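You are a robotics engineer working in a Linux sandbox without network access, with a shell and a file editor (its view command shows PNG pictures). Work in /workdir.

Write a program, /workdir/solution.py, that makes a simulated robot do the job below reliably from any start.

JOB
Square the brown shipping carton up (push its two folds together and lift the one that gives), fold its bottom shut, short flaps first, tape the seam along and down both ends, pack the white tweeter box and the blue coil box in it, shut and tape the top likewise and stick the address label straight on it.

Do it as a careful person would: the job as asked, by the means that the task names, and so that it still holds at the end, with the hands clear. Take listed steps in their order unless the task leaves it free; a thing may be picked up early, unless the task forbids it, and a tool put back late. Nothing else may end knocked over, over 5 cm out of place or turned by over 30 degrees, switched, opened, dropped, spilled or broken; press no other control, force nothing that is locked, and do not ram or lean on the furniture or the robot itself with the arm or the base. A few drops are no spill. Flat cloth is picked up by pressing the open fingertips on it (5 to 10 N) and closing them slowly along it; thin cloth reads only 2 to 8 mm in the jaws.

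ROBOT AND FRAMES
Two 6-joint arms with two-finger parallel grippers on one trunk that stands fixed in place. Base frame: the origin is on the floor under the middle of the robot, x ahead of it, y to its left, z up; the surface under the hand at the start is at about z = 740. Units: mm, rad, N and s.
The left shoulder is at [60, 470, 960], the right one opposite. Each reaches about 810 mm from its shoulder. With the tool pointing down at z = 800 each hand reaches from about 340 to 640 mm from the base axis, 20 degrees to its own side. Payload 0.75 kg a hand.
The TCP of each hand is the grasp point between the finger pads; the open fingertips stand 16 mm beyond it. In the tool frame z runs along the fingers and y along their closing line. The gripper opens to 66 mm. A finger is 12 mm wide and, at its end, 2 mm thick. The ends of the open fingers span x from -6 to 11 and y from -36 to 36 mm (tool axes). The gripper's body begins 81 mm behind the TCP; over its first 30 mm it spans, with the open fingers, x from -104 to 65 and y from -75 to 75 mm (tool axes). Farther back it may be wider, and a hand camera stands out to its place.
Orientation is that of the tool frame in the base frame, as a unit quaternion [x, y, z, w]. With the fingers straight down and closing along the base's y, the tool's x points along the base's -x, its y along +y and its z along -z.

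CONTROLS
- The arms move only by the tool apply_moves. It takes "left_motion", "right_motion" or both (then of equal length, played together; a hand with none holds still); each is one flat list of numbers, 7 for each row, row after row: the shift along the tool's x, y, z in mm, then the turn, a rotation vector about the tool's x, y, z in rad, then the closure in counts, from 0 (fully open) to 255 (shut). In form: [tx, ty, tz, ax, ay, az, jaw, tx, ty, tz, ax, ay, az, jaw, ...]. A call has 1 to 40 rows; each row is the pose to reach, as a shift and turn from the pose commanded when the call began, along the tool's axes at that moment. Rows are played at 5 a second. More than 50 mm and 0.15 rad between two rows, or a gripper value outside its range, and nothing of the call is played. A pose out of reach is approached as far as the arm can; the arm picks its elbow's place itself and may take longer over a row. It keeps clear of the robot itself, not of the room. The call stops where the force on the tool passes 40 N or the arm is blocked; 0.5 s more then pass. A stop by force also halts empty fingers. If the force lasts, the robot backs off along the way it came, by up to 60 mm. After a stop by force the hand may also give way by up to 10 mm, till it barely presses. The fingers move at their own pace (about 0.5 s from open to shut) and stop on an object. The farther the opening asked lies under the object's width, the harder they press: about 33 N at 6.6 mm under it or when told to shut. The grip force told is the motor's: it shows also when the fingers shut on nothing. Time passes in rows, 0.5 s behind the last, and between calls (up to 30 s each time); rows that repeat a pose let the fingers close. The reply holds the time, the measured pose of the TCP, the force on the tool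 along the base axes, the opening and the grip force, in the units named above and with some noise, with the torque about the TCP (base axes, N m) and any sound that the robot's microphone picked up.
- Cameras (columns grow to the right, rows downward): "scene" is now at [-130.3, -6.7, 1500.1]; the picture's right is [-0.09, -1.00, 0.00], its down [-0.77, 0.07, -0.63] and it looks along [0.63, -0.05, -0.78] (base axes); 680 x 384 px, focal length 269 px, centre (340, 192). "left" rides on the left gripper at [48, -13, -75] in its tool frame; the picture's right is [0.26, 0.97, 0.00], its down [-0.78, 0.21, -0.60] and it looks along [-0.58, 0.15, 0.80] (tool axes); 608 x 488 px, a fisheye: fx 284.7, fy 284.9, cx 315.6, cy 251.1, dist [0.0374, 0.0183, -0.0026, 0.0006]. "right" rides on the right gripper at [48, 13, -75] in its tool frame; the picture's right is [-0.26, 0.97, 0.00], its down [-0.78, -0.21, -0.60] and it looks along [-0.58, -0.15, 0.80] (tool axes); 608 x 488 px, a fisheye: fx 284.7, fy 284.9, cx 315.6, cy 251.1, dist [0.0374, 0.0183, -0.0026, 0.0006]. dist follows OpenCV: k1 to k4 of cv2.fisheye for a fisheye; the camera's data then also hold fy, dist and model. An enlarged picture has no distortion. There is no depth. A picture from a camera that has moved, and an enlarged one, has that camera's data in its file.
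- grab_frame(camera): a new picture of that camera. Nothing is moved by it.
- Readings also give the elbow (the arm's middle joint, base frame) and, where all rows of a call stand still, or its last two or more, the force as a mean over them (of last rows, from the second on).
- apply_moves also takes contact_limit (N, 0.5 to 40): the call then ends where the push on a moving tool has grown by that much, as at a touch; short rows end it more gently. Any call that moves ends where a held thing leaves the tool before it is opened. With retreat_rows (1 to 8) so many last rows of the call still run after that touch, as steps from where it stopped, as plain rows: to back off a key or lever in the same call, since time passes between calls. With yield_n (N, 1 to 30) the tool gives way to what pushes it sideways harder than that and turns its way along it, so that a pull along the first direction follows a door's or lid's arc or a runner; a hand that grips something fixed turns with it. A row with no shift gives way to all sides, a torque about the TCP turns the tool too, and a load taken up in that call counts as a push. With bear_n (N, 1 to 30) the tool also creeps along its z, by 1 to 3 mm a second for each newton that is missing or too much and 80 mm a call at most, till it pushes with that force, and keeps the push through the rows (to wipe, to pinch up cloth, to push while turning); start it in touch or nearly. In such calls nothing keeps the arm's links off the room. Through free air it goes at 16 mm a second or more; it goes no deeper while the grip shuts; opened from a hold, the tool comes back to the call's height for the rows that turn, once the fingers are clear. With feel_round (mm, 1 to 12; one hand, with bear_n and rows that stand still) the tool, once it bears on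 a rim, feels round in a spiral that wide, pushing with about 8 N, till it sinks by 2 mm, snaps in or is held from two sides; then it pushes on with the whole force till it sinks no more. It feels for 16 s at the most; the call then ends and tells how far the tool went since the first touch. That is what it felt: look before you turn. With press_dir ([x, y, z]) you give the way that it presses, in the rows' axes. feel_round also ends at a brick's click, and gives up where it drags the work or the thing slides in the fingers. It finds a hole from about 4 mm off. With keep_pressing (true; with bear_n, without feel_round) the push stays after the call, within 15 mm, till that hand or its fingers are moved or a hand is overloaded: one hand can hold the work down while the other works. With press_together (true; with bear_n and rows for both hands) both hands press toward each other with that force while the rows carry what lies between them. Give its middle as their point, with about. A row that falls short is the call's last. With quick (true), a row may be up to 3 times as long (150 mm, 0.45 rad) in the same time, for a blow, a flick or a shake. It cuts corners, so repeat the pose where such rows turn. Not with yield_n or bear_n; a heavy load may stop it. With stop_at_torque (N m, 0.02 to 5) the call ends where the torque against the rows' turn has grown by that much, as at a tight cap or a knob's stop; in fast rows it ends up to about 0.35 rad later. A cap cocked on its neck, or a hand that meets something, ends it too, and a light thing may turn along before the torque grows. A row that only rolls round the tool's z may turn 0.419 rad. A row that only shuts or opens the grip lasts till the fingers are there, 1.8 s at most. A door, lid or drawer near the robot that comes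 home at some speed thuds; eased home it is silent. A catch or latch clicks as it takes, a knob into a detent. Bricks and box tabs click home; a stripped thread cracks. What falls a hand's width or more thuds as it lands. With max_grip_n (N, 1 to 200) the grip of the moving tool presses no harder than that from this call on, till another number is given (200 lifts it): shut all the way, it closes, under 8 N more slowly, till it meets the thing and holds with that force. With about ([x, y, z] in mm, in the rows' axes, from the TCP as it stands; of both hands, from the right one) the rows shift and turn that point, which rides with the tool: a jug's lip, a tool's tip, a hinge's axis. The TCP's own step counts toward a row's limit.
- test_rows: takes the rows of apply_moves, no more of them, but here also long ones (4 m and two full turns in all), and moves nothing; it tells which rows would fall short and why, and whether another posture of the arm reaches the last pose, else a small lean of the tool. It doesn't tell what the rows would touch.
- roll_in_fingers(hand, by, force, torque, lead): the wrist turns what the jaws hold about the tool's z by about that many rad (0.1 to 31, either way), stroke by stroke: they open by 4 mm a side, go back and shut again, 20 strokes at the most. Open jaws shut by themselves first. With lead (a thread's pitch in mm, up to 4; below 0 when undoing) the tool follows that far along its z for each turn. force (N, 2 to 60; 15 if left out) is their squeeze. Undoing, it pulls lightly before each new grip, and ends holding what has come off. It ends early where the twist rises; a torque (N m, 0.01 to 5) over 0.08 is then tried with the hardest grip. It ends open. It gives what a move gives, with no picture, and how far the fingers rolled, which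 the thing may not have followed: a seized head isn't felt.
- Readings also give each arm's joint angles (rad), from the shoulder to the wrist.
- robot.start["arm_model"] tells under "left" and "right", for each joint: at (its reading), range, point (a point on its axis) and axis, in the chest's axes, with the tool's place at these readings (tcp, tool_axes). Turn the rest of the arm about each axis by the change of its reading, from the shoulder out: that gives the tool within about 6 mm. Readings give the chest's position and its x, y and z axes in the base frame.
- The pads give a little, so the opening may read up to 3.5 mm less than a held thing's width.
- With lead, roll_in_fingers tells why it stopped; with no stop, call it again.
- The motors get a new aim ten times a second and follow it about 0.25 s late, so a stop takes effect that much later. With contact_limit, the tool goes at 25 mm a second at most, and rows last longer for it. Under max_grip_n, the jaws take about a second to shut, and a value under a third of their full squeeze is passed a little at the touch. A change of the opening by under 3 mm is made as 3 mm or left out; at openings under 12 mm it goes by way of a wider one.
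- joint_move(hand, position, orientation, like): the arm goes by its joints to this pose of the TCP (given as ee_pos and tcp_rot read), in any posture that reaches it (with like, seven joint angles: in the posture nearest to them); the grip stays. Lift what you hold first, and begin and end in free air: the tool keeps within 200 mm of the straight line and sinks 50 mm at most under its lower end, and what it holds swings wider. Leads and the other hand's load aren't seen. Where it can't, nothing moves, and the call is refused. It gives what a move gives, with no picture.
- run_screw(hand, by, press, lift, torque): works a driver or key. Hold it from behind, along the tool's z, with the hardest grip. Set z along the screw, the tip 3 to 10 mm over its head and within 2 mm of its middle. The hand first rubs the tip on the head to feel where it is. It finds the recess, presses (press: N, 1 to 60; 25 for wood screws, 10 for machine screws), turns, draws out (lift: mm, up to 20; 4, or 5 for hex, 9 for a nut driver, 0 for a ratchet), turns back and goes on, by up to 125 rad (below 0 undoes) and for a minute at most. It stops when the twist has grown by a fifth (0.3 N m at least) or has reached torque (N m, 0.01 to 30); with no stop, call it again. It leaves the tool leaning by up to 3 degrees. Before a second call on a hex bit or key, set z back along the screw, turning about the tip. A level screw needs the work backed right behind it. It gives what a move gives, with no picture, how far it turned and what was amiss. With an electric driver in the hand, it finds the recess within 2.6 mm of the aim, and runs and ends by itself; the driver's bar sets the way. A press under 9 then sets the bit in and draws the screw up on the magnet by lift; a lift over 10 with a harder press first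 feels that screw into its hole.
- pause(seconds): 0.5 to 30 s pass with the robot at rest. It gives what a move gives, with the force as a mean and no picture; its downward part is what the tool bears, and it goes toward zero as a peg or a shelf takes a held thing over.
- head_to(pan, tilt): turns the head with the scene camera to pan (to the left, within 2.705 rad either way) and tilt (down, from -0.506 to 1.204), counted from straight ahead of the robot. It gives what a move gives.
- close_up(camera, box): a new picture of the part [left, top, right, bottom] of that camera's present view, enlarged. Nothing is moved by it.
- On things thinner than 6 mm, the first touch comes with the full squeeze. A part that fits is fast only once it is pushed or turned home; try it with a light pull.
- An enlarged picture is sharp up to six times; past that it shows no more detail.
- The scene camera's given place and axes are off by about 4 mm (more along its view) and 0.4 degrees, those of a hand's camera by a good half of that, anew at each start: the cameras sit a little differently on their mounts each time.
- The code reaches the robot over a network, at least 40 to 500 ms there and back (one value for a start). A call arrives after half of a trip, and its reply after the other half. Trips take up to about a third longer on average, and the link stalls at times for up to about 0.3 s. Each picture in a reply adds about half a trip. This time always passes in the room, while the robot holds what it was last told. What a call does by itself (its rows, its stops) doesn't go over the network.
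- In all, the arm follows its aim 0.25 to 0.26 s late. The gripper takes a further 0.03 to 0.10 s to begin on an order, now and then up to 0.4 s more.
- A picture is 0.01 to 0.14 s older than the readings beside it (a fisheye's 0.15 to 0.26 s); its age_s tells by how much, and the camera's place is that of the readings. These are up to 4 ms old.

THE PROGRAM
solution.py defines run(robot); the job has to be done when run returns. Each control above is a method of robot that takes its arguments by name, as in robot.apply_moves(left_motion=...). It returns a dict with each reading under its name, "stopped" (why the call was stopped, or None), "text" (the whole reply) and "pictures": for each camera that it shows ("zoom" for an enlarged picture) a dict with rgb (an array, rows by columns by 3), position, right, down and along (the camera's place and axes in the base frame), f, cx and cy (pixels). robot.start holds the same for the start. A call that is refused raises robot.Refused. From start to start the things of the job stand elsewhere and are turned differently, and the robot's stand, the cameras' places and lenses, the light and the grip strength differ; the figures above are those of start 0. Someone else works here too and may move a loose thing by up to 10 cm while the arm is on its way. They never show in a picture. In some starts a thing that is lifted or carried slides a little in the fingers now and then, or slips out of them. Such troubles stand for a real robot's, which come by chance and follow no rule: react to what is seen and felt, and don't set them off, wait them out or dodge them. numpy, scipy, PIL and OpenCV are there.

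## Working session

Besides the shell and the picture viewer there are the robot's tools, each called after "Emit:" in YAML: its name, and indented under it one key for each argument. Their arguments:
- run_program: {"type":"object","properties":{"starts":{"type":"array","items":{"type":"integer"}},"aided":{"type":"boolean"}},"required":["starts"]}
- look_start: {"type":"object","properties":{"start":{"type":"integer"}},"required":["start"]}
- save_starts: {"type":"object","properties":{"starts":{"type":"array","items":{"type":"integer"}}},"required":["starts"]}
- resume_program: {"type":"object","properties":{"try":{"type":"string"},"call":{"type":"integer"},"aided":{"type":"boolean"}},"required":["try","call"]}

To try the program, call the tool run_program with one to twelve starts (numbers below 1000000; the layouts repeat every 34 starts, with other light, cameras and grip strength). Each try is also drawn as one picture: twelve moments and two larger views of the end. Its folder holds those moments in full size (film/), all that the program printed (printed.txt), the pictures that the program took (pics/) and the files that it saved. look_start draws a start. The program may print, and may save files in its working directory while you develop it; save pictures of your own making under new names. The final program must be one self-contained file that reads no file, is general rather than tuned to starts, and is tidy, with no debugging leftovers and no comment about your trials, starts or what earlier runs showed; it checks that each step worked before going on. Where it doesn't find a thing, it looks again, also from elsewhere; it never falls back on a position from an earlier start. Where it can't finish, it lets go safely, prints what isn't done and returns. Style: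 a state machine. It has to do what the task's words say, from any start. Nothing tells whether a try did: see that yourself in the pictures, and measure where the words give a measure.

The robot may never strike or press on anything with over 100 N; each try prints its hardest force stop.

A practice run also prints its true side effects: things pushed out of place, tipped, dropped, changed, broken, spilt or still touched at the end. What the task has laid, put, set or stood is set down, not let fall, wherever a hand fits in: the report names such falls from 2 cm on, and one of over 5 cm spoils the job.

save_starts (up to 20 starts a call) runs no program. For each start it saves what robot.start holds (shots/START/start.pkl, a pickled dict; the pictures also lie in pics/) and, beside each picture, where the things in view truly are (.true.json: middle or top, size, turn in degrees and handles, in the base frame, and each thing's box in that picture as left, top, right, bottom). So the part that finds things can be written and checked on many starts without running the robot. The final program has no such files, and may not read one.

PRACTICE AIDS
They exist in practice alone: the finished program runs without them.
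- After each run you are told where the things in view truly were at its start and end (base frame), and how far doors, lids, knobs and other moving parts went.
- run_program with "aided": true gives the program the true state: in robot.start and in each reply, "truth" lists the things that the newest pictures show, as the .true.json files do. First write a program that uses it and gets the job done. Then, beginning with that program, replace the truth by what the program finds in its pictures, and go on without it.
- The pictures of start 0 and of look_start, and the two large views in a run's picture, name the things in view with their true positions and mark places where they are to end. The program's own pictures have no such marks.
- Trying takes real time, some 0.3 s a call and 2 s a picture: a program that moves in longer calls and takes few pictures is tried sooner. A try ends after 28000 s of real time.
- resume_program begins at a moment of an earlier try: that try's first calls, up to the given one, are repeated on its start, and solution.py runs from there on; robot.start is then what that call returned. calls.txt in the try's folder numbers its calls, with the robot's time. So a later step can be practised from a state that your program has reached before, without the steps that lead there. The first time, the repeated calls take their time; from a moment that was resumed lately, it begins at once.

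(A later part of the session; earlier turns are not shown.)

```bash
cd /workdir; cat src/e_scene.py
```

```text
# ---------------------------------------------------------------- the scene

CARTON, PARTS_TRAY, TAPE_GUN, FEEDER, STUCK_LABEL = 'carton', 'tray', 'tape gun', 'label feeder', 'label'
WORKPLACE = vec(440, -280, TABLE)
TABLE_TOP = Solid(WORKPLACE - Z * 50, np.eye(3), block(1000, 1400, 100), None)
ROBOT_BODY = Solid(PLATFORM - vec(300, 0, 30), np.eye(3), block(600, 1200, 60), None)
PARK = {LEFT: Pose(vec(240, 230, 1040), tool(-50), OPEN), RIGHT: Pose(vec(300, -740, 1060), tool(0), OPEN)}
OVERHEAD = {LEFT: Pose(vec(310, -40, 1020), tool(-60, 50, 180), OPEN), RIGHT: Pose(vec(380, -400, 1060), tool(20, 45, 180), OPEN)}
# Place, azimuth, tilt and roll of varied postures in which the hand cameras see the table.
POSTURES = {LEFT: [(250, 70, 940, -80, 40, 0), (360, 40, 950, -120, 40, 0), (290, 60, 920, -40, 40, 180),
                   (340, -30, 920, 10, 20, 180), (310, -30, 920, 0, 40, 0), (270, -120, 930, -90, 50, 180),
                   (420, -140, 920, -80, 50, 180)],
            RIGHT: [(270, -600, 920, 120, 30, 0), (270, -590, 900, 40, 50, 0), (350, -580, 930, 40, 40, 180),
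                    (400, -180, 950, 70, 50, 180), (340, -20, 950, -10, 0, 0), (370, -70, 920, -10, 50, 180),
                    (290, -180, 920, -20, 50, 180)]}


class Thing:
    """A model, its values as last seen or expected, and how far those beyond x, y and yaw may be off. Only so many
    values are kept from a look; the others stay as expected."""

    def __init__(self, model, values, spread=(), kept=3):
        self.model, self.values, self.spread, self.kept = model, vec(*values), vec(12, 12, 6, *spread), kept

    def update(self, seen):
        self.values = np.r_[seen[:self.kept], self.values[self.kept:]]

    @property
    def solids(self):
        return self.model(self.values)

    @property
    def corners(self):
        return np.vstack([corners(solid) for solid in self.solids])

    @property
    def place(self):
        return at(self.values, TABLE)

    @property
    def yaw(self):
        return self.values[2]


def taped(picture, line, across):
    """Whether tape covers both sides of a line on the carton: it is of a warmer colour than the card beside it."""
    def warmth(aside):
        return sample(picture, 'warm', project(picture, np.array(line) + across * aside))

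    return all((warmth(side * 10) - np.minimum(warmth(-50), warmth(50)) > 0.22).mean() > 0.8 for side in (-1, 1))


def gripper(pose):
    """The gripper as solids."""
    parts = [((-6, 0, -130), block(68, 152, 116)), ((-78, 0, -112), block(76, 44, 46))]
    for side, pad in ((-1, -pose.gap / 2), (1, pose.gap / 2)):
        parts += [((0, pad + side * 8, -14), block(24, 16, 56)), ((0, pad + side * 17, -56), block(56, 26, 32))]
    return [Solid(pose.place + pose.axes @ vec(*offset), pose.axes, shape, None) for offset, shape in parts]


def raised(hand, pose, z, inward):
    """The pose lifted till its lowest point is at z, and drawn in: by so much, or as far as the arm's reach asks."""
    lift = max(z - hull(pose)[:, 2].min(), 0)
    w = wrist(hand, pose) + Z * lift
    if lift:
        inward = max(inward, norm(w[:2]) - np.sqrt(582 ** 2 - w[2] ** 2))
    return shifted(pose, Z * lift - unit(at(w, 0)) * inward)


def route(hand, start, goal, obstacles, load):
    """Poses from start to goal: up as far as needed, across by the joints, and down. The load: points in the tool's axes."""
    def clear(pose):
        return clearance(np.vstack([hull(pose), pose.place + load @ pose.axes.T]), obstacles)

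    best, ends = (-np.inf, None), [(pose.place, clear(pose)) for pose in (start, goal)]
    for (out, back), z in itertools.product(((0, 0), (70, 0), (0, 70)), (0, 830, 870, 910, 950, 990, 1030, 1070)):
        a, b = raised(hand, start, z, out), raised(hand, goal._replace(gap=start.gap), z, back)
        qa, qb = inverse(hand, a), inverse(hand, b)
        n = int(np.abs((qb - qa) * vec(2.5, 2.5, 2, 1, 1, 1)).max() / 0.11) + 1
        path = [between(start, a, k / 4) for k in range(1, 4) if norm(a.place - start.place) > 1]
        path += [forward(hand, qa + (qb - qa) * k / n)._replace(gap=start.gap) for k in range(n + 1)]
        path += [between(b, goal, k / 4) for k in range(1, 5)]
        spare = min(min(clear(pose) - min(28, *(c + 0.2 * norm(pose.place - p) for p, c in ends)), room(hand, pose) * 5)
                    for pose in path)
        best = max(best, (spare, path), key=lambda rated: rated[0])
        if spare > -3:
            break
    check(best[0] > -14, f'there is no free way for the {hand} hand')
    return best[1]


class Scene:
    """The things on the table, the looks that find them, and the hands' ways between them."""

    def __init__(self, rig):
        self.rig, self.things = rig, {}
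        self.front, self.left, self.back = 220.0, 180.0, 590.0
        self.free_hands = HANDS

    def solids(self, *but):
        return [solid for name, thing in self.things.items() if name not in but for solid in thing.solids]

    def obstacles(self, *but):
        """The things, and what stands behind the work."""
        return self.solids(*but) + [Solid(vec(self.back + 100, -340, 880), np.eye(3), block(200, 460, 280), None)]

    def travel(self, hand, goal, load=TIP, **options):
        """Takes a hand through free air to the goal; after a stop it goes on slowly."""
        arm, other = self.rig.arms[hand], self.rig.arms[HANDS[hand == LEFT]]
        for step in (40, 15, 15):
            arm.trim[:] = 0
            path = route(hand, arm.aim, goal, [TABLE_TOP, *self.obstacles(), *gripper(other.aim)], load)
            with contextlib.suppress(Stopped):
                self.rig.move({hand: path}, step, 0.13, **options)
                if norm(arm.lag) < 15:
                    arm.play += arm.shortfall()[0] * [[0.08], [0.2]]
                    return
                self.rig.take_over(hand)
        raise Trouble(f'the {hand} hand is held up on its way')

    def park(self, *hands):
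        for hand in hands:
            arm = self.rig.arms[hand]
            if norm(arm.aim.place - PARK[hand].place) > 1:
                self.travel(hand, PARK[hand]._replace(gap=arm.aim.gap))

    def table_edge(self):
        """The strip where the table's front edge shows; it may be as brown as the card."""
        return Solid(vec(self.front - 21, WORKPLACE[1], TABLE - 1), np.eye(3), block(48, 1400, 1), 'card')

    def in_front(self, thing):
        """What may hide the thing, or be taken for it."""
        return ([ROBOT_BODY, self.table_edge()] + [solid for other in self.things.values() if other is not thing for solid in other.solids]
                + [solid for arm in self.rig.arms.values() for solid in gripper(arm.pose._replace(gap=arm.gap))])

    def match(self, thing, pictures, reach, turns):
        """The thing's best fit: at its last place, or where its colours show near there."""
        others, guesses = self.in_front(thing), [thing.values]
        if reach:
            guesses.append(search(pictures[0], thing.model, thing.values, reach, turns, others))
        fits = [fit(lambda values: (thing.model(values), pictures), guess, thing.spread, others) for guess in guesses]
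        return max(fits, key=lambda found: found.count * found.share)

    def glance(self, name, *cameras, reach=110):
        """Looks at a thing with the hands where they are; tells whether it was seen."""
        thing = self.things[name]
        found = self.match(thing, [self.rig.look(camera, thing.corners) for camera in cameras], reach, range(-30, 31, 6))
        if found.sure:
            thing.update(found.values)
        return found.sure

    def locate(self, name):
        """Finds a thing with empty hands: where it was, else with the hands out of the way, else anywhere."""
        if not self.glance(name, SCENE):
            self.park(*self.free_hands)
            self.seek(name, self.things[name], 88)
        return self.things[name]

    def tell(self, name, things, reach, turns):
        """Which of these is the way that a thing rests, near its last place; gives its number."""
        picture, self.things[name] = self.rig.look(SCENE), things[0]
        others, ratings = self.in_front(things[0]), []
        for thing in things:
            self.things[name] = thing
            thing.values = search(picture, thing.model, thing.values, reach, range(-turns, turns + 1, 8), others)
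            found = self.match(thing, [self.rig.look(SCENE, thing.corners)], 30, range(-8, 9, 4))
            thing.update(found.values)
            ratings.append(found.share ** 2 * found.count * found.sure)
        self.things[name] = things[np.argmax(ratings)]
        check(max(ratings), f'the {name} cannot be found')
        return np.argmax(ratings)

    def measure(self, hand, held, solids_at):
        """Where a held thing is from the pose that the hand aims at, as the scene camera and the right one see it."""
        aim, errors = self.rig.arms[hand].aim, self.rig.arms[RIGHT].errors

        def moved(values):
            return Pose(values[:3] + matrix(values[3:6]) @ held.place, matrix(values[3:6]) @ held.axes)

        def solids(values):
            return solids_at(aim.place + aim.axes @ moved(values).place, aim.axes @ moved(values).axes)

        def model(values):
            return solids(values), [far, corrected(near, errors + np.pad(values[6:], (0, 7)))]

        far, near = self.rig.look(SCENE, skeleton(solids(np.zeros(6)))), self.rig.look(RIGHT)
        fits = (fit(model, np.eye(11)[4] * pivot, [8, 8, 8, 0.12, 0.12, 0.004] + [0.006] * 5, self.in_front(None), (40, 25, 14, 8, 5, 4))
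                for pivot in (0, 0.2, -0.2, 0.4))
        found = best(fits, lambda found: found.share, 0.5)[1]
        check(found.share > 0.3 and found.count >= 20, f'the {hand} hand has lost what it held')
        return moved(found.values)

    def reach_for(self, name, planner):
        """Takes the hands to the start of the plan for a thing, and follows the thing if it is moved meanwhile."""
        thing = self.locate(name)
        for _ in range(4):
            plan, before = planner(thing.values), thing.values
            for hand, poses in plan.items():
                self.travel(hand, poses[0], rest=4)
            if not (self.glance(name, SCENE, *plan) or self.glance(name, SCENE)):
                self.park(*self.free_hands)
                self.locate(name)
            elif apart(thing.values, before) < 12:
                return offset(plan, dict.fromkeys(plan, at(thing.values - before, 0)))
        raise Trouble(f'the {name} does not stay in its place')

    def seek(self, name, thing, turns=180):
        """Looks for a thing all over the table: with the scene camera, then from above with the hand cameras."""
        self.things[name], last = thing, thing.values
        for camera in (SCENE, *self.free_hands):
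            if camera != SCENE:
                self.travel(camera, OVERHEAD[camera])
            picture = self.rig.look(camera)
            if camera != SCENE:
                self.park(camera)
            for middle, reach in ((last, 160), (WORKPLACE, 480)):
                thing.values = search(picture, thing.model, [*middle[:2], *last[2:]], reach, range(-turns, turns, 8),
                                      self.in_front(thing))
                if self.glance(name, SCENE, reach=25):
                    return
                thing.values = last
        raise Trouble(f'the {name} cannot be found')

    def survey(self):
        """Finds the job's things and the table's edges."""
        self.seek('blue', Thing(functools.partial(box, 'blue'), (WORKPLACE[0] - 80, 0, 0)))
        self.seek('white', Thing(functools.partial(box, 'white'), self.things['blue'].values))
        self.seek(PARTS_TRAY, Thing(tray, (self.things['blue'].values + self.things['white'].values) / 2))
        self.seek(CARTON, Thing(flat_carton, (*WORKPLACE[:2], 0)))
        self.face_carton()
        self.seek(TAPE_GUN, Thing(resting_gun, self.things[CARTON].place * vec(1, 1, 0) - Y * 320))
        self.seek(FEEDER, Thing(feeder, self.things[PARTS_TRAY].place * vec(1, 1, 0) + X * 150), 80)
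        self.find_edges()

    def face_carton(self):
        """The flat carton's outline is the same either way round; the slots between its flaps tell the way."""
        carton = self.things[CARTON]
        picture = self.rig.look(SCENE, carton.corners)
        grid = np.stack(np.meshgrid(np.arange(-60.0, 61), np.r_[-115:-65:4, 65:115:4], [12.0], indexing='ij'), -1)
        pixels = project(picture, carton.place + grid.reshape(-1, 3) @ turn(Z, carton.yaw).T)
        light = sample(picture, 'light', pixels).reshape(grid.shape[:2]).mean(1)
        if light[85:106].min() - light[70:].mean() < light[15:36].min() - light[:51].mean():
            carton.values[2] += 180
        carton.values[2] = wrap(carton.yaw + 90) - 90

    def find_edges(self):
        """How far the table's top shows toward the robot and to the left, and how far the things reach back."""
        half, cell = 130, 5
        plain = from_above(self.rig.look(SCENE), 'white', WORKPLACE, half, cell) > 0.5
        x, y = (WORKPLACE[:2] + np.arange(-half, half + 1)[:, None] * cell).T
        self.front = x[(x < 400) & (plain[:, (-760 < y) & (y < 60)].mean(1) < 0.15)].max(initial=200) + cell
        self.left = y[(y > 40) & (plain[(self.front < x) & (x < 620)].mean(0) < 0.15)].min(initial=200) - cell
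        self.back = max(self.back, self.things[CARTON].corners[:, 0].max())

    def calibrate(self):
        """Fits the things' places, the joints' offsets and the cameras' mounts to pictures from many postures."""
        things, pictures = list(self.things.values()), []
        for hand in HANDS:
            for posture in POSTURES[hand]:
                self.travel(hand, Pose(vec(*posture[:3]), tool(*posture[3:]), OPEN), rest=6)
                pictures.append(self.rig.look(hand))
            self.park(hand)
        pictures += [self.rig.look(SCENE, self.things[name].corners) for name in (CARTON, PARTS_TRAY, TAPE_GUN, FEEDER)]

        postures = sum(picture['camera'] in HANDS for picture in pictures)
        parts = np.cumsum([36, 3 * len(things)])

        def model(values):
            errors, places, play = np.split(values, parts)
            errors = dict(zip((*HANDS, SCENE), errors.reshape(3, 12)))
            play = np.pad(play.reshape(-1, 5), ((0, len(pictures) - postures), (0, 7)))
            return ([solid for thing, own in zip(things, places.reshape(-1, 3)) for solid in thing.model(own)],
                    [corrected(picture, errors[picture['camera']] + own) for picture, own in zip(pictures, play)])

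        arm = np.r_[np.radians([0.7, 0.7, 0.7, 2, 1.5, 2.5]), [2.5] * 3, [0.0045] * 3]
        head = np.r_[[1e-6] * 6, [4] * 3, [0.005] * 3]
        found = fit(model, np.r_[np.zeros(36), np.ravel([thing.values for thing in things]), np.zeros(5 * postures)],
                    np.r_[arm, arm, head, [12, 12, 3] * len(things), [0.002] * 5 * postures], (), (30, 20, 12, 8, 5, 4))
        check(found.share > 0.6, 'the pictures do not agree')
        for hand, errors in zip(HANDS, found.values[:24].reshape(2, 12)):
            self.rig.arms[hand].recalibrate(errors)
        self.rig.head_errors = found.values[24:36]
        for thing, values in zip(things, found.values[36:parts[1]].reshape(-1, 3)):
            thing.values = values
```

```bash
cd /workdir; head -30 runs/127_start162/log.txt | cut -c1-160; echo; awk '/^STATE take_gun 396/{p=1} p' runs/127_start165/log.txt | cut -c1-170 | head -50; echo; awk '/^STATE take_gun 280/{p=1} p' runs/127_start166/log.txt | cut -c1-170 | head -80
```

```text
STATE survey 0 t=0
  m 3 l 239,233,1032 lag -2,3,8 g66 F6,-10,5
  m 4 r 296,-742,1043 lag -4,-2,-1 g66 F-6,7,-4
  see 8 blue 367,-98,-72 0.80/48 
  see 10 white 339,-12,-75 0.71/41 
  see 12 tray 352,-56,-253 0.95/72 
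  see 14 carton 374,-430,-108 0.00/0 bw=178 C 393,-358,742 y-110 t0 I 352,-343,818
  see 15 carton 374,-430,-108 0.00/0 bw=178 C 393,-358,742 y-110 t0 I 352,-343,818
  m 16 l 313,-50,1024 lag -3,1,14 g66 F-4,14,-2
  m 18 l 238,231,1030 lag -2,2,6 g66 F6,-9,2
  see 19 carton 380,-430,-108 0.00/0 bw=178 lw=2 C 393,-358,742 y-110 t0 I 352,-343,818
  see 20 carton 380,-430,-108 0.00/0 bw=178 C 393,-358,742 y-110 t0 I 352,-343,818
  m 21 r 387,-395,1049 lag -4,2,1 g66 F10,-2,5
  m 23 r 298,-740,1043 lag -2,-0,-1 g66 F-7,9,-7
  see 24 carton 368,-436,-108 0.00/0 bw=178 lw=2 C 393,-358,742 y-110 t0 I 352,-343,818
  see 25 carton 368,-436,-108 0.00/0 bw=178 C 393,-358,742 y-110 t0 I 352,-343,818
STATE survey 25 t=0
  m 28 l 238,231,1023 lag -2,1,-1 g66 F-6,10,-4
  m 29 r 299,-740,1049 lag -1,0,5 g66 F-8,8,-6
  see 33 blue 367,-98,-72 0.80/48 
  see 35 white 339,-12,-75 0.71/41 
  see 37 tray 353,-56,-253 0.96/73 
  see 39 carton 374,-430,-108 0.00/0 bw=178 C 393,-358,742 y-110 t0 I 352,-343,818
  see 40 carton 374,-430,-108 0.00/0 bw=178 C 393,-358,742 y-110 t0 I 352,-343,818
  m 41 l 316,-48,1006 lag -1,3,-3 g66 F-5,13,-1
  m 43 l 238,231,1024 lag -2,1,0 g66 F7,-9,4
  see 44 carton 380,-430,-108 0.00/0 bw=178 lw=2 C 393,-358,742 y-110 t0 I 352,-343,818
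  see 45 carton 380,-430,-108 0.00/0 bw=178 C 393,-358,742 y-110 t0 I 352,-343,818
  m 46 r 390,-392,1047 lag -1,4,-1 g66 F10,0,4
  m 48 r 299,-738,1048 lag -1,2,4 g66 F-7,9,-7

STATE take_gun 396 t=998
  see 397 tape g 373,-672,-7 0.79/46 
  m 398 r 373,-672,836 lag 0,-0,-6 g66 F-2,0,3
  see 400 tape g 373,-672,-7 0.70/64 
  see 401 carton 362,-169,-100,90,90,90,93,90 0.97/104 bb=90 bw=89 fb=90 lb=90 lw=91 rb=90 rw=91 C 437,-185,866 y79 t90 I 362,-171,911
  m 402 r 375,-672,766 lag 2,0,-1 g66 F3,-3,5
  m 403 r 372,-670,764 lag -0,2,-3 g66 F6,-5,-6
  m 404 r 373,-669,764 lag 0,3,-3 g66 F11,-8,-7
  m 405 r 372,-670,766 lag -0,2,-1 g66 F5,-4,-8
  m 406 r 373,-671,753 lag 0,1,1 g66 F3,-2,5
  m 407 r 373,-671,753 lag 1,1,1 g22 F-5,3,5
  m 409 r 429,-567,1114 lag -4,-6,-0 g22 F1,-2,-13
STATE tape 409 t=1029
  gun 411 0.58/43 in -20,-45,245 at 486,-612,892 lean 14 side 14 err 7,4,-1
  m 413 r 355,-218,1190 lag 3,-8,-0 g22 F-12,-6,-19
  gun 415 0.80/57 in -32,-46,242 at 378,-154,966 lean 24 side 1 err 1,5,0
  m 416 r 350,-205,1179 lag 2,-8,2 g22 F1,-1,1
  gun 418 0.86/60 in -33,-44,241 at 367,-148,951 lean 23 side -0 err 2,4,0
  ! 420 stopped in row 8 (right hand): the held thing left the tool; the commanded pose is now the measured one
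  m 420 r 295,-477,1064 lag 0,0,0 g0 F1,-3,0
  m 421 l 377,-93,920 lag 1,-0,-0 g66 F7,-7,7
  m 422 l 376,-68,954 lag -5,-2,-16 g66 F14,-19,-2
STATE find_gun 422 t=1063
  m 423 l 240,230,1014 lag -0,-0,-10 g66 F8,-10,1
  m 424 r 299,-740,1049 lag -1,0,5 g0 F-7,10,-5
  see 426 tape g 230,-477,-139,0,0 0.00/0 
  see 427 tape g 194,-435,125,180,0 0.00/0 
  see 428 tape g 210,-463,126,-90,-24 0.30/7 
  see 429 tape g 113,-344,-51,-90,49 0.00/0 
STATE find_gun 429 t=0
  see 431 tape g 230,-477,-139,0,0 0.00/0 
  see 432 tape g 194,-435,125,180,0 0.00/0 
  see 433 tape g 210,-463,126,-90,-24 0.32/7 
  see 434 tape g 113,-344,-51,-90,49 0.00/0 
STATE find_gun 434 t=0
  see 436 tape g 230,-477,-139,0,0 0.00/0 
  see 437 tape g 194,-435,125,180,0 0.00/0 
  see 438 tape g 210,-463,126,-90,-24 0.30/7 
  see 439 tape g 113,-344,-51,-90,49 0.00/0 
STATE find_gun 439 t=0
  see 441 tape g 230,-477,-139,0,0 0.00/0 
  see 442 tape g 194,-435,125,180,0 0.00/0 
  see 443 tape g 210,-463,126,-90,-24 0.32/7 
  see 444 tape g 113,-344,-51,-90,49 0.00/0 

STATE take_gun 280 t=616
  see 281 tape g 392,-696,3 0.79/46 
  m 282 r 394,-696,837 lag 2,0,-5 g66 F-1,1,3
  see 284 tape g 391,-696,3 0.72/83 
  see 285 carton 351,-194,-95,90,90,90,94,90 1.00/103 bb=90 bt=3 bw=91 fb=90 lb=90 lw=89 rb=90 rw=89 C 273,-189,866 y-95 t90 I 349,-196,911
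  m 286 r 394,-694,765 lag 3,2,-2 g66 F2,-1,4
  m 287 r 393,-693,764 lag 1,3,-3 g66 F11,-8,-6
  m 288 r 392,-695,767 lag 1,2,-0 g66 F8,-7,-9
  m 289 r 394,-696,768 lag 2,0,1 g66 F-1,1,-9
  m 290 r 395,-696,754 lag 4,0,2 g66 F-1,2,5
  m 291 r 395,-696,754 lag 4,0,2 g22 F-2,2,6
  m 293 r 430,-565,1112 lag -1,-5,-2 g22 F1,-1,-11
STATE tape 293 t=643
  gun 295 0.66/53 in -13,-38,248 at 487,-596,888 lean 13 side 13 err 6,1,-1
  m 297 r 349,-243,1190 lag 2,-4,0 g22 F-12,-6,-17
  gun 299 0.82/58 in -24,-41,244 at 363,-179,966 lean 24 side 2 err 2,4,1
  m 300 r 347,-232,1174 lag 2,-4,-2 g22 F1,-0,2
  gun 302 0.79/59 in -24,-42,245 at 353,-174,948 lean 22 side 0 err 2,4,1
  m 304 r 314,-560,992 lag -1,-1,-2 g23 F-5,10,-2
  gun 306 0.70/62 in -22,-65,242 at 336,-344,897 lean 74 side 0 err 6,-1,-1
  m 307 r 316,-553,979 lag -1,1,-3 g23 F0,-1,-1
  gun 309 0.63/56 in -23,-62,244 at 340,-329,909 lean 80 side -0 err 6,-1,-1
  TEXT 310 ['right hand out of reach, approached as far as the arm can: row 23 (row 23: joint 5 at its end (1 is at the shoulder); short by 7.0 mm and 0.017 rad)']
  ! 310 right hand out of reach, approached as far as the arm can: row 23 (row 23: joint 5 at its end (1 is at the sho
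  m 310 r 316,-550,1059 lag 0,0,0 g23 F1,1,-12
  ! 310 the right hand cannot follow its path
  m 310 r 316,-550,1059 lag 0,0,0 g23 F1,1,-12
  ! 310 the right hand cannot follow its path
  m 310 r 316,-550,1059 lag 0,0,0 g23 F1,1,-12
  ! 310 the right hand cannot follow its path
  m 310 r 316,-550,1059 lag 0,0,0 g23 F1,1,-12
  m 311 l 360,-122,927 lag -0,-2,6 g66 F6,-7,-3
  m 312 l 361,-93,971 lag -1,-2,0 g66 F13,-19,-2
STATE find_gun 312 t=684
  m 313 l 240,229,1025 lag 1,-1,1 g66 F7,-10,2
  m 314 r 307,-743,1034 lag 7,-3,-10 g22 F3,-4,-9
  see 316 tape g 561,-887,142,-0,1 0.00/0 
  see 317 tape g 458,-1007,117,179,-0 0.24/10 
  see 318 tape g 479,-1012,106,-90,-21 0.23/14 
  see 319 tape g 388,-871,-49,-90,52 0.24/15 
  adv 346 72.1395534981297 r 307,-742,972 lag 7,-2,0 F5,-6,20
  m 347 r 306,-739,963 lag 6,1,-9 g48 F1,-0,3
  m 348 r 304,-740,1026 lag 4,-0,-6 g48 F0,1,-7
STATE find_gun 348 t=730
  m 349 r 304,-740,1038 lag 4,-1,-6 g48 F1,-0,-8
  see 351 tape g 326,-754,-81,-0,0 0.25/18 
  see 352 tape g 327,-755,-81,180,0 0.37/15 
  see 353 tape g 319,-735,-91,-91,-20 0.78/35 
  see 354 tape g 212,-595,-1,-90,49 0.00/0 
STATE topple_gun 354 t=0
  see 355 tape g 318,-735,-91,-91,-19 0.79/34 
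  m 356 r 269,-859,928 lag 7,4,-12 g0 F1,-2,5
  see 358 tape g 320,-737,-92,-91,-21 0.82/74 
  m 359 r 270,-862,811 lag 6,4,-9 g0 F-0,-3,5
  m 360 r 269,-861,812 lag 6,5,-8 g0 F4,-14,-5
  m 361 r 265,-863,817 lag 2,3,-3 g0 F4,-15,-6
  m 362 r 265,-865,818 lag 1,1,-2 g0 F1,1,-8
  m 363 r 356,-870,940 lag -3,-2,0 g0 F1,0,-9
STATE find_gun 363 t=755
  m 364 r 300,-743,1041 lag -0,-4,-3 g0 F9,-12,4
  see 366 tape g 352,-754,-66,0,2 0.26/18 
  see 367 tape g 354,-751,-68,180,-3 0.26/16 
  see 368 tape g 344,-743,-72,-88,-20 0.78/42 
  see 369 tape g 432,-986,-49,-90,49 0.00/0 
STATE topple_gun 369 t=0
  see 370 tape g 344,-743,-72,-88,-20 0.76/41 
  m 371 r 445,-849,936 lag 6,-0,-4 g0 F-17,11,-1
  see 373 tape g 345,-743,-73,-87,-23 0.65/70 
  m 374 r 448,-846,818 lag 7,2,-2 g0 F-4,3,4
  m 375 r 447,-847,819 lag 7,1,-1 g0 F18,-11,-5
  m 376 r 442,-846,820 lag 2,3,-0 g0 F15,-9,-6
  m 377 r 442,-845,818 lag 2,3,-2 g0 F9,-6,-7
  m 378 r 353,-878,942 lag 3,-1,2 g0 F-1,1,-8
STATE find_gun 378 t=783
  m 379 r 303,-740,1042 lag 2,-0,-2 g0 F10,-11,3
  see 381 tape g 233,-737,108,0,-1 0.19/7 
  see 382 tape g 227,-735,116,180,-2 0.00/0 
  see 383 tape g 225,-718,119,-89,-22 0.00/0 
  see 384 tape g 152,-594,-53,-90,51 0.58/18 
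STATE find_gun 384 t=0
```

View /workdir/runs/127_start165/film.png

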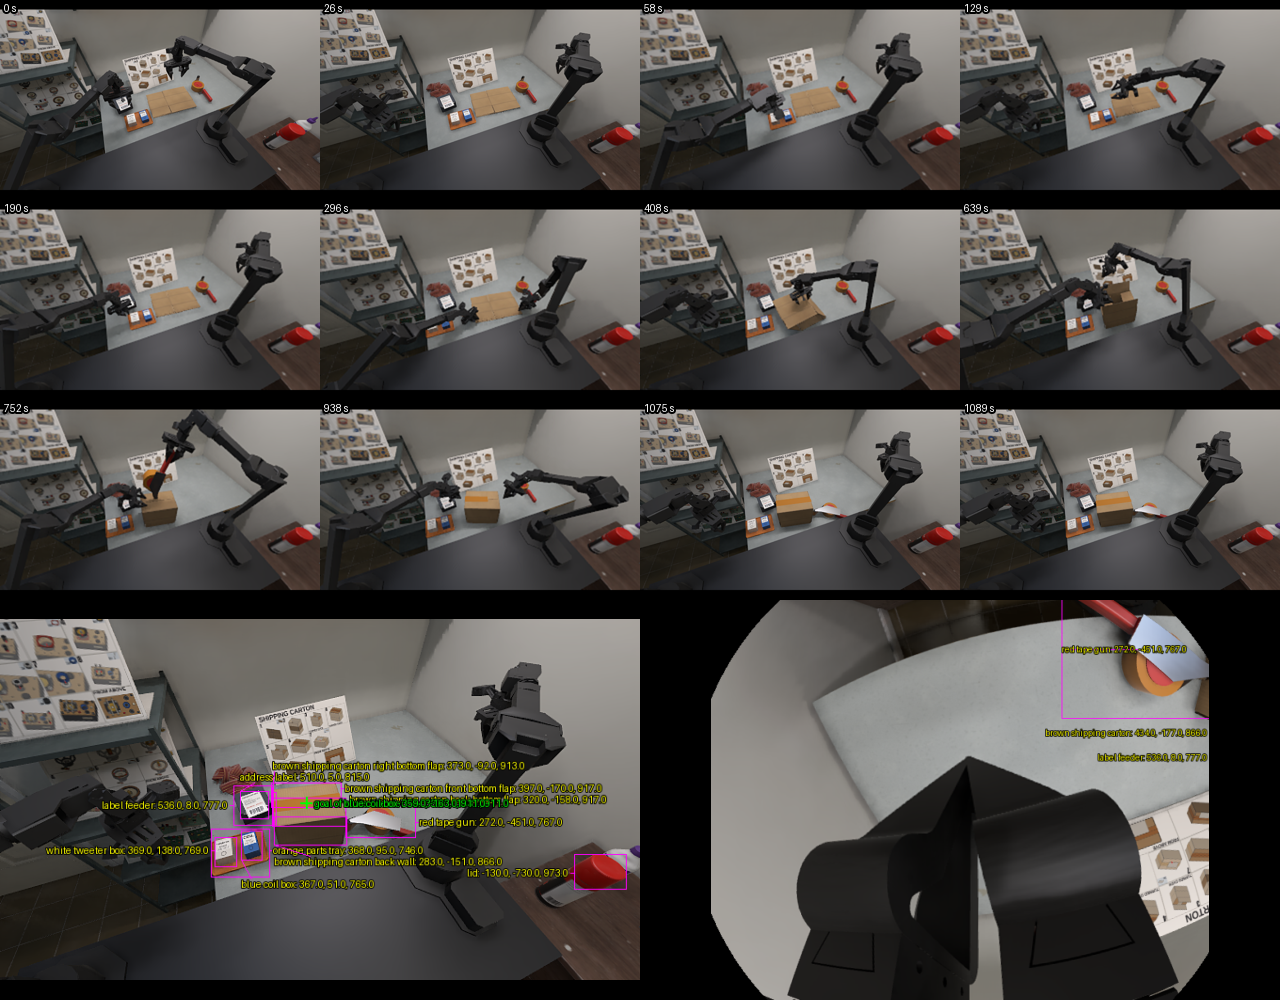

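```bash
cd /workdir; cat src/b_vision.py
```

```text
# ---------------------------------------------------------------- pictures

def project(picture, points):
    d = np.atleast_2d(points) - picture['position']
    x, y, z = d @ picture['right'], d @ picture['down'], d @ picture['along']
    if picture.get('model') == 'fisheye':
        r = np.hypot(x, y) + 1e-9
        t = np.arctan2(r, z)
        z = r / (t * np.polyval([*picture['dist'][::-1], 1], t * t))
    return np.stack([picture['cx'] + picture['f'] * x / z, picture['cy'] + picture.get('fy', picture['f']) * y / z], -1)


def rays(picture, pixels):
    x = (pixels[:, 0] - picture['cx']) / picture['f']
    y = (pixels[:, 1] - picture['cy']) / picture.get('fy', picture['f'])
    z = np.ones(len(x))
    if picture.get('model') == 'fisheye':
        t = r = np.hypot(x, y) + 1e-9
        for _ in range(10):
            t = r / np.polyval([*picture['dist'][::-1], 1], t * t)
        z = r / np.tan(t)
    d = np.outer(x, picture['right']) + np.outer(y, picture['down']) + np.outer(z, picture['along'])
    return d / np.linalg.norm(d, axis=1, keepdims=True)


def colours(picture):
    """For each colour of the job, how surely each pixel has it; the grey table is the reference."""
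    maps = picture['maps']
    if not maps:
        image = cv2.GaussianBlur(picture['rgb'].astype(np.float32), (0, 0), 0.8)
        r, g, b = np.moveaxis(np.log(image + 4), 2, 0)
        warm, green, light = r - b, g - (r + b) / 2, image.max(2)
        grey = (np.abs(warm - 0.1) < 0.26) & (np.abs(green) < 0.1) & (light > 90)
        plain = [np.median(m[grey]) for m in (warm, green, light)] if grey.mean() > 0.02 else (0.03, 0.02, 170)
        warm, green, light = warm - plain[0], green - plain[1], light / plain[2]
        lit, red = ramp(light, 0.16, 0.26), ramp(-green, 0.13, 0.23)
        neutral = 1 - ramp(np.abs(warm - 0.08), 0.2, 0.4)
        maps.update(card=ramp(warm, 0.17, 0.33) * lit * (1 - red), orange=ramp(warm, 0.62, 0.85) * lit * (1 - red),
                    red=red * ramp(warm, 0.2, 0.4) * lit, blue=ramp(-warm, 0.3, 0.55) * lit,
                    white=neutral * ramp(light, 0.45, 0.65), bright=neutral * ramp(light, 1.05, 1.2),
                    dark=(1 - ramp(light, 0.35, 0.55)) * (1 - ramp(np.abs(warm), 0.25, 0.45)),
                    warm=warm, light=np.log(light + 0.05))
        for name in maps:
            maps[name] = maps[name].astype(np.float16)
    return maps


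def sample(picture, colour, pixels):
    """A colour map's values at these pixels."""
    values = colours(picture)[colour].astype(np.float32)
    return map_coordinates(values, [pixels[..., 1] - 0.5, pixels[..., 0] - 0.5], order=1, mode='nearest')


def inside(picture, pixels, rim=0):
    height, width = picture['rgb'].shape[:2]
    return ((pixels > rim) & (pixels < vec(width, height) - rim)).all(-1)


# ---------------------------------------------------------------- solid models

Shape = namedtuple('Shape', 'corners normals depths edges faces')
Solid = namedtuple('Solid', 'place axes shape colour')


@functools.lru_cache(None)
def prism(outline, height):
    """A convex outline (anticlockwise) in the xy plane, given a height about that plane."""
    flat, n = np.array(outline, float), len(outline)
    corners = np.vstack([np.c_[flat, np.full(n, z)] for z in (-height / 2, height / 2)])
    normals = np.array([unit(np.cross(corners[(i + 1) % n] - corners[i], Z)) for i in range(n)] + [-Z, Z])
    edges, faces = [], []
    for i in range(n):
        j = (i + 1) % n
        edges += [(i, j), (n + i, n + j), (j, n + j)]
        faces += [(i, n), (i, n + 1), (i, j)]
    return Shape(corners, normals, (corners @ normals.T).max(0), np.array(edges), np.array(faces))


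def block(length, width, height):
    x, y = length / 2, width / 2
    return prism(((-x, -y), (x, -y), (x, y), (-x, y)), height)


def drum(radius, height):
    return prism(tuple((radius * cos(a), radius * sin(a)) for a in range(0, 360, 15)), height)


def corners(solid):
    return solid.place + solid.shape.corners @ solid.axes.T


def first_hit(solids, eye, directions):
    """For each ray, the number of the nearest solid on it (-1 for none) and its distance."""
    nearest, distance = np.full(len(directions), -1), np.full(len(directions), np.inf)
    for i, solid in enumerate(solids):
        normals = solid.shape.normals @ solid.axes.T
        slope = directions @ normals.T + 1e-12
        t = (solid.shape.depths - normals @ (eye - solid.place)) / slope
        enter, leave = np.where(slope < 0, t, -np.inf).max(1), np.where(slope > 0, t, np.inf).min(1)
        hit = (0 < enter) & (enter < leave) & (enter < distance)
        nearest[hit], distance[hit] = i, enter[hit]
    return nearest, distance


def clearance(points, solids):
    """How far the points keep off the solids, at least."""
    return min([(((points - s.place) @ s.axes) @ s.shape.normals.T - s.shape.depths).max(1).min() for s in solids], default=np.inf)


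def skeleton(solids):
    """Points along the solids' edges."""
    ends = np.vstack([corners(solid)[solid.shape.edges] for solid in solids])
    return np.vstack([ends[:, 0] + (ends[:, 1] - ends[:, 0]) * share for share in np.arange(0, 1, 0.125)])


def carried(solids, owners, points):
    """Points given in their owners' axes, in the base frame."""
    places, axes = np.array([s.place for s in solids]), np.array([s.axes for s in solids])
    return places[owners] + np.einsum('nij,nj->ni', axes[owners], points)


Outline = namedtuple('Outline', 'owners points pixels normals colours behind')
ALIKE = {'card': ('card', 'orange'), 'orange': ('card', 'orange'), 'white': ('white', 'bright')}


def outline(picture, solids, others=(), spacing=8.0):
    """Points on the solids' visible contours where the colour should change, with outward normals."""
    eye, owners, points, tangents = picture['position'], [], [], []
    for i, solid in enumerate(solids):
        shape = solid.shape
        facing = shape.normals @ ((eye - solid.place) @ solid.axes) > shape.depths
        contour = facing[shape.faces[:, 0]] != facing[shape.faces[:, 1]]
        for a, b in shape.corners[shape.edges[contour & (solid.colour not in (None, 'dark'))]]:
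            n = int(norm(b - a) / spacing)
            owners += [i] * n
            points += [a + (b - a) * (k + 1) / (n + 1) for k in range(n)]
            tangents += [solid.axes @ unit(b - a)] * n
    owners, points = np.array(owners), np.array(points)
    places = carried(solids, owners, points)
    pixels = project(picture, places)
    along = project(picture, places + np.array(tangents)) - pixels
    normals = along[:, ::-1] * vec(1, -1) / (np.linalg.norm(along, axis=1, keepdims=True) + 1e-9)
    middles = np.array([corners(s).mean(0) for s in solids])[owners]
    normals *= -np.sign(((project(picture, places + (middles - places) * 0.01) - pixels) * normals).sum(1))[:, None]
    solids = [*solids, *others]
    names = np.array([str(s.colour) for s in solids] + ['table'])
    distance = np.linalg.norm(places - eye, axis=1)
    keep = inside(picture, pixels, 6) & ((places - eye) @ picture['along'] > 0.45 * distance)
    owners, points, pixels, normals, distance = (a[keep] for a in (owners, points, pixels, normals, distance))
    hit, depth = first_hit(solids, eye, rays(picture, pixels - normals * 0.3))
    keep = (names[hit] == names[owners]) & (depth > distance - 15)
    for out in (1.5, 4):
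        hit, depth = first_hit(solids, eye, rays(picture, pixels + normals * out))
        alike = [other in ALIKE.get(own, (own,)) for own, other in zip(names[owners], names[hit])]
        keep &= ~np.array(alike, bool) & (depth > distance - 4)
    return Outline(owners[keep], points[keep], pixels[keep], normals[keep], names[owners][keep], names[hit][keep])


def edges_near(picture, line, reach, width=4):
    """How far out from each contour point its colour ends, whether it does, and whether an arm hides it."""
    offsets = np.arange(-reach - width, reach + width + 1)
    pixels = line.pixels[:, None] + line.normals[:, None] * offsets[:, None]
    profile = np.zeros(pixels.shape[:2])
    for colour in set(line.colours):
        profile[line.colours == colour] = sample(picture, colour, pixels[line.colours == colour])
    side = np.linspace(0.5, 1, width)
    windows = functools.partial(np.lib.stride_tricks.sliding_window_view, window_shape=2 * width + 1, axis=1)
    drop = windows(profile) @ np.r_[side, 0, -side[::-1]] / side.sum()
    hidden = windows(sample(picture, 'dark', pixels))[:, :, width + 2:].mean(2) > 0.5
    hidden &= (line.behind != 'dark')[:, None]
    best = np.argmax(drop * ~hidden - 0.25 * np.abs(offsets[width:-width]) / reach, 1)
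    rows = np.arange(len(best))
    near = pixels[rows[:, None], best[:, None] + width + np.arange(-3, 4)] - 0.5
    rgb = np.stack([map_coordinates(picture['rgb'][..., k], [near[..., 1], near[..., 0]], float, 1, 'nearest')
                    for k in range(3)], -1)
    rgb -= rgb[:, -1:]
    covered = np.clip((rgb * rgb[:, :1]).sum(2) / ((rgb[:, :1] ** 2).sum(2) + 1e-6), 0, 1).sum(1)
    good = (drop[rows, best] > 0.45) & ~hidden[rows, best] & (0 < best) & (best < 2 * reach)
    return best - reach + np.clip(covered - 3.5, -1.5, 1.5), good, hidden[:, reach]


class Fit(namedtuple('Fit', 'values share count')):
    """Fitted values, with the share and the count of the contour points that lie on edges."""

    @property
    def sure(self):
        return self.share > 0.5 and self.count >= 20


def fit(model, guess, spread, others=(), reaches=(14, 8, 5, 4)):
    """Adjusts values till the contours of model(values) = (solids, pictures) lie on the pictures' edges."""
    guess, spread = np.array(guess, float), np.array(spread, float)
    values = guess.copy()
    for reach in reaches:
        solids, pictures = model(values)
        found, visible = [], 0
        for i, picture in enumerate(pictures):
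            line = outline(picture, solids, others)
            if len(line.owners):
                offset, good, hidden = edges_near(picture, line, reach)
                visible += (good | ~hidden).sum()
                targets = line.pixels + line.normals * offset[:, None]
                found.append((i, line.owners[good], line.points[good], line.normals[good], targets[good]))

        def misses(trial):
            solids, pictures = model(trial)
            return np.concatenate([((project(pictures[i], carried(solids, owners, points)) - targets) * normals).sum(1)
                                   for i, owners, points, normals, targets in found] + [[]])

        miss = misses(values)
        if len(miss) < 8:
            return Fit(values, 0.0, 0)
        slopes = np.stack([(misses(values + step * 0.01) - miss) / 0.01 for step in np.diag(spread)], 1)
        change = np.zeros(len(values))
        for scale in (reach / 2, reach / 3, max(1, reach / 5), max(0.8, reach / 8)):
            weight = 0.25 / (1 + ((miss + slopes @ change) / scale) ** 2) ** 2
            change = -np.linalg.solve(slopes.T @ (slopes * weight[:, None]) + np.eye(len(values)),
                                      slopes.T @ (weight * miss) + (values - guess) / spread)
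        values = values + change * spread
    count = int((np.abs(miss + slopes @ change) < 3).sum())
    return Fit(values, count / visible, count)


def from_above(picture, colour, middle, half, cell):
    """A colour map as seen on the level plane through `middle`; rows run along x, columns along y."""
    line = np.arange(-half, half + 1) * cell
    grid = middle + np.stack(np.meshgrid(line, line, [0.0], indexing='ij'), -1).reshape(-1, 3)
    pixels = project(picture, grid)
    return (sample(picture, colour, pixels) * inside(picture, pixels)).reshape(len(line), -1).astype(np.float32)


def search(picture, model, guess, reach, turns, others=()):
    """The values, but for x, y and yaw as guessed, at which the model best matches the picture's colours."""
    eye, points = picture['position'], np.vstack([corners(s) for s in model(guess) if s.colour])
    middle = at(guess, points[:, 2].mean())
    size = np.linalg.norm(points - middle, axis=1).max() * 1.3
    cell = np.clip(size / 40, 2.5, 6)
    half, extra = int(size / cell) + 6, int(reach / cell)
    names = sorted({s.colour for s in model(guess) if s.colour})

    def drawing(solids, half):
        """The solids as seen on the plane: the number of each cell's colour, 255 for any other."""
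        drawn = np.zeros((2 * half + 1,) * 2, np.uint8)
        for solid in sorted(solids, key=lambda s: -norm(s.place - eye)):
            d = corners(solid) - eye
            if d[:, 2].max() < -20:
                cells = ((eye + d * ((middle[2] - eye[2]) / d[:, 2:]) - middle)[:, 1::-1] / cell + half) * 16
                cv2.fillConvexPoly(drawn, cv2.convexHull(cells.astype(np.int32)),
                                   names.index(solid.colour) + 1 if solid.colour in names else 255, shift=4)
        return drawn

    covered = drawing([s for s in others if corners(s)[:, 2].max() > points[:, 2].min() + 8], half + extra) > 0
    maps = [np.where(covered, np.float32(0.4), from_above(picture, name, middle, half + extra, cell)) for name in names]
    best = (-np.inf, None)
    for yaw in guess[2] + np.array(turns, float):
        drawn, score = drawing(model([*guess[:2], yaw, *guess[3:]]), half), 0
        for k, values in enumerate(maps):
            own = (drawn == k + 1).astype(np.float32)
            ring = cv2.dilate(own, np.ones((9, 9))) * (drawn != k + 1) * (drawn != 255)
            score = score + cv2.matchTemplate(values, own / max(own.sum(), 1) - ring / max(ring.sum(), 1), cv2.TM_CCORR)
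        i, j = np.unravel_index(np.argmax(score), score.shape)
        if score[i, j] > best[0]:
            best = score[i, j], vec(guess[0] + (i - extra) * cell, guess[1] + (j - extra) * cell, yaw, *guess[3:])
    return best[1]
```

```bash
cd /workdir; cat tools/sf.py; python3 tools/sf.py 127_start162 14 14w; ls runs/127_start162/pics | head -8
```

```text
"""sf.py RUN N[w].. : show saved fits (w = wire frame)"""
from lib import *
ims=[]
for n in sys.argv[2:]:
    thing,pics,others,f=loadfit(sys.argv[1],n.rstrip('w'))
    for p in pics: ims.append(fitin(wire(p,thing.model(f.values)) if n.endswith('w') else hits(p,thing.model(f.values),others),660,420))
mont(ims,2 if len(ims)<5 else 3,1 if len(ims)<5 else 0.75)
000_left.json
000_left.png
000_right.json
000_right.png
000_scene.json
000_scene.png
008_scene.json
008_scene.png
```

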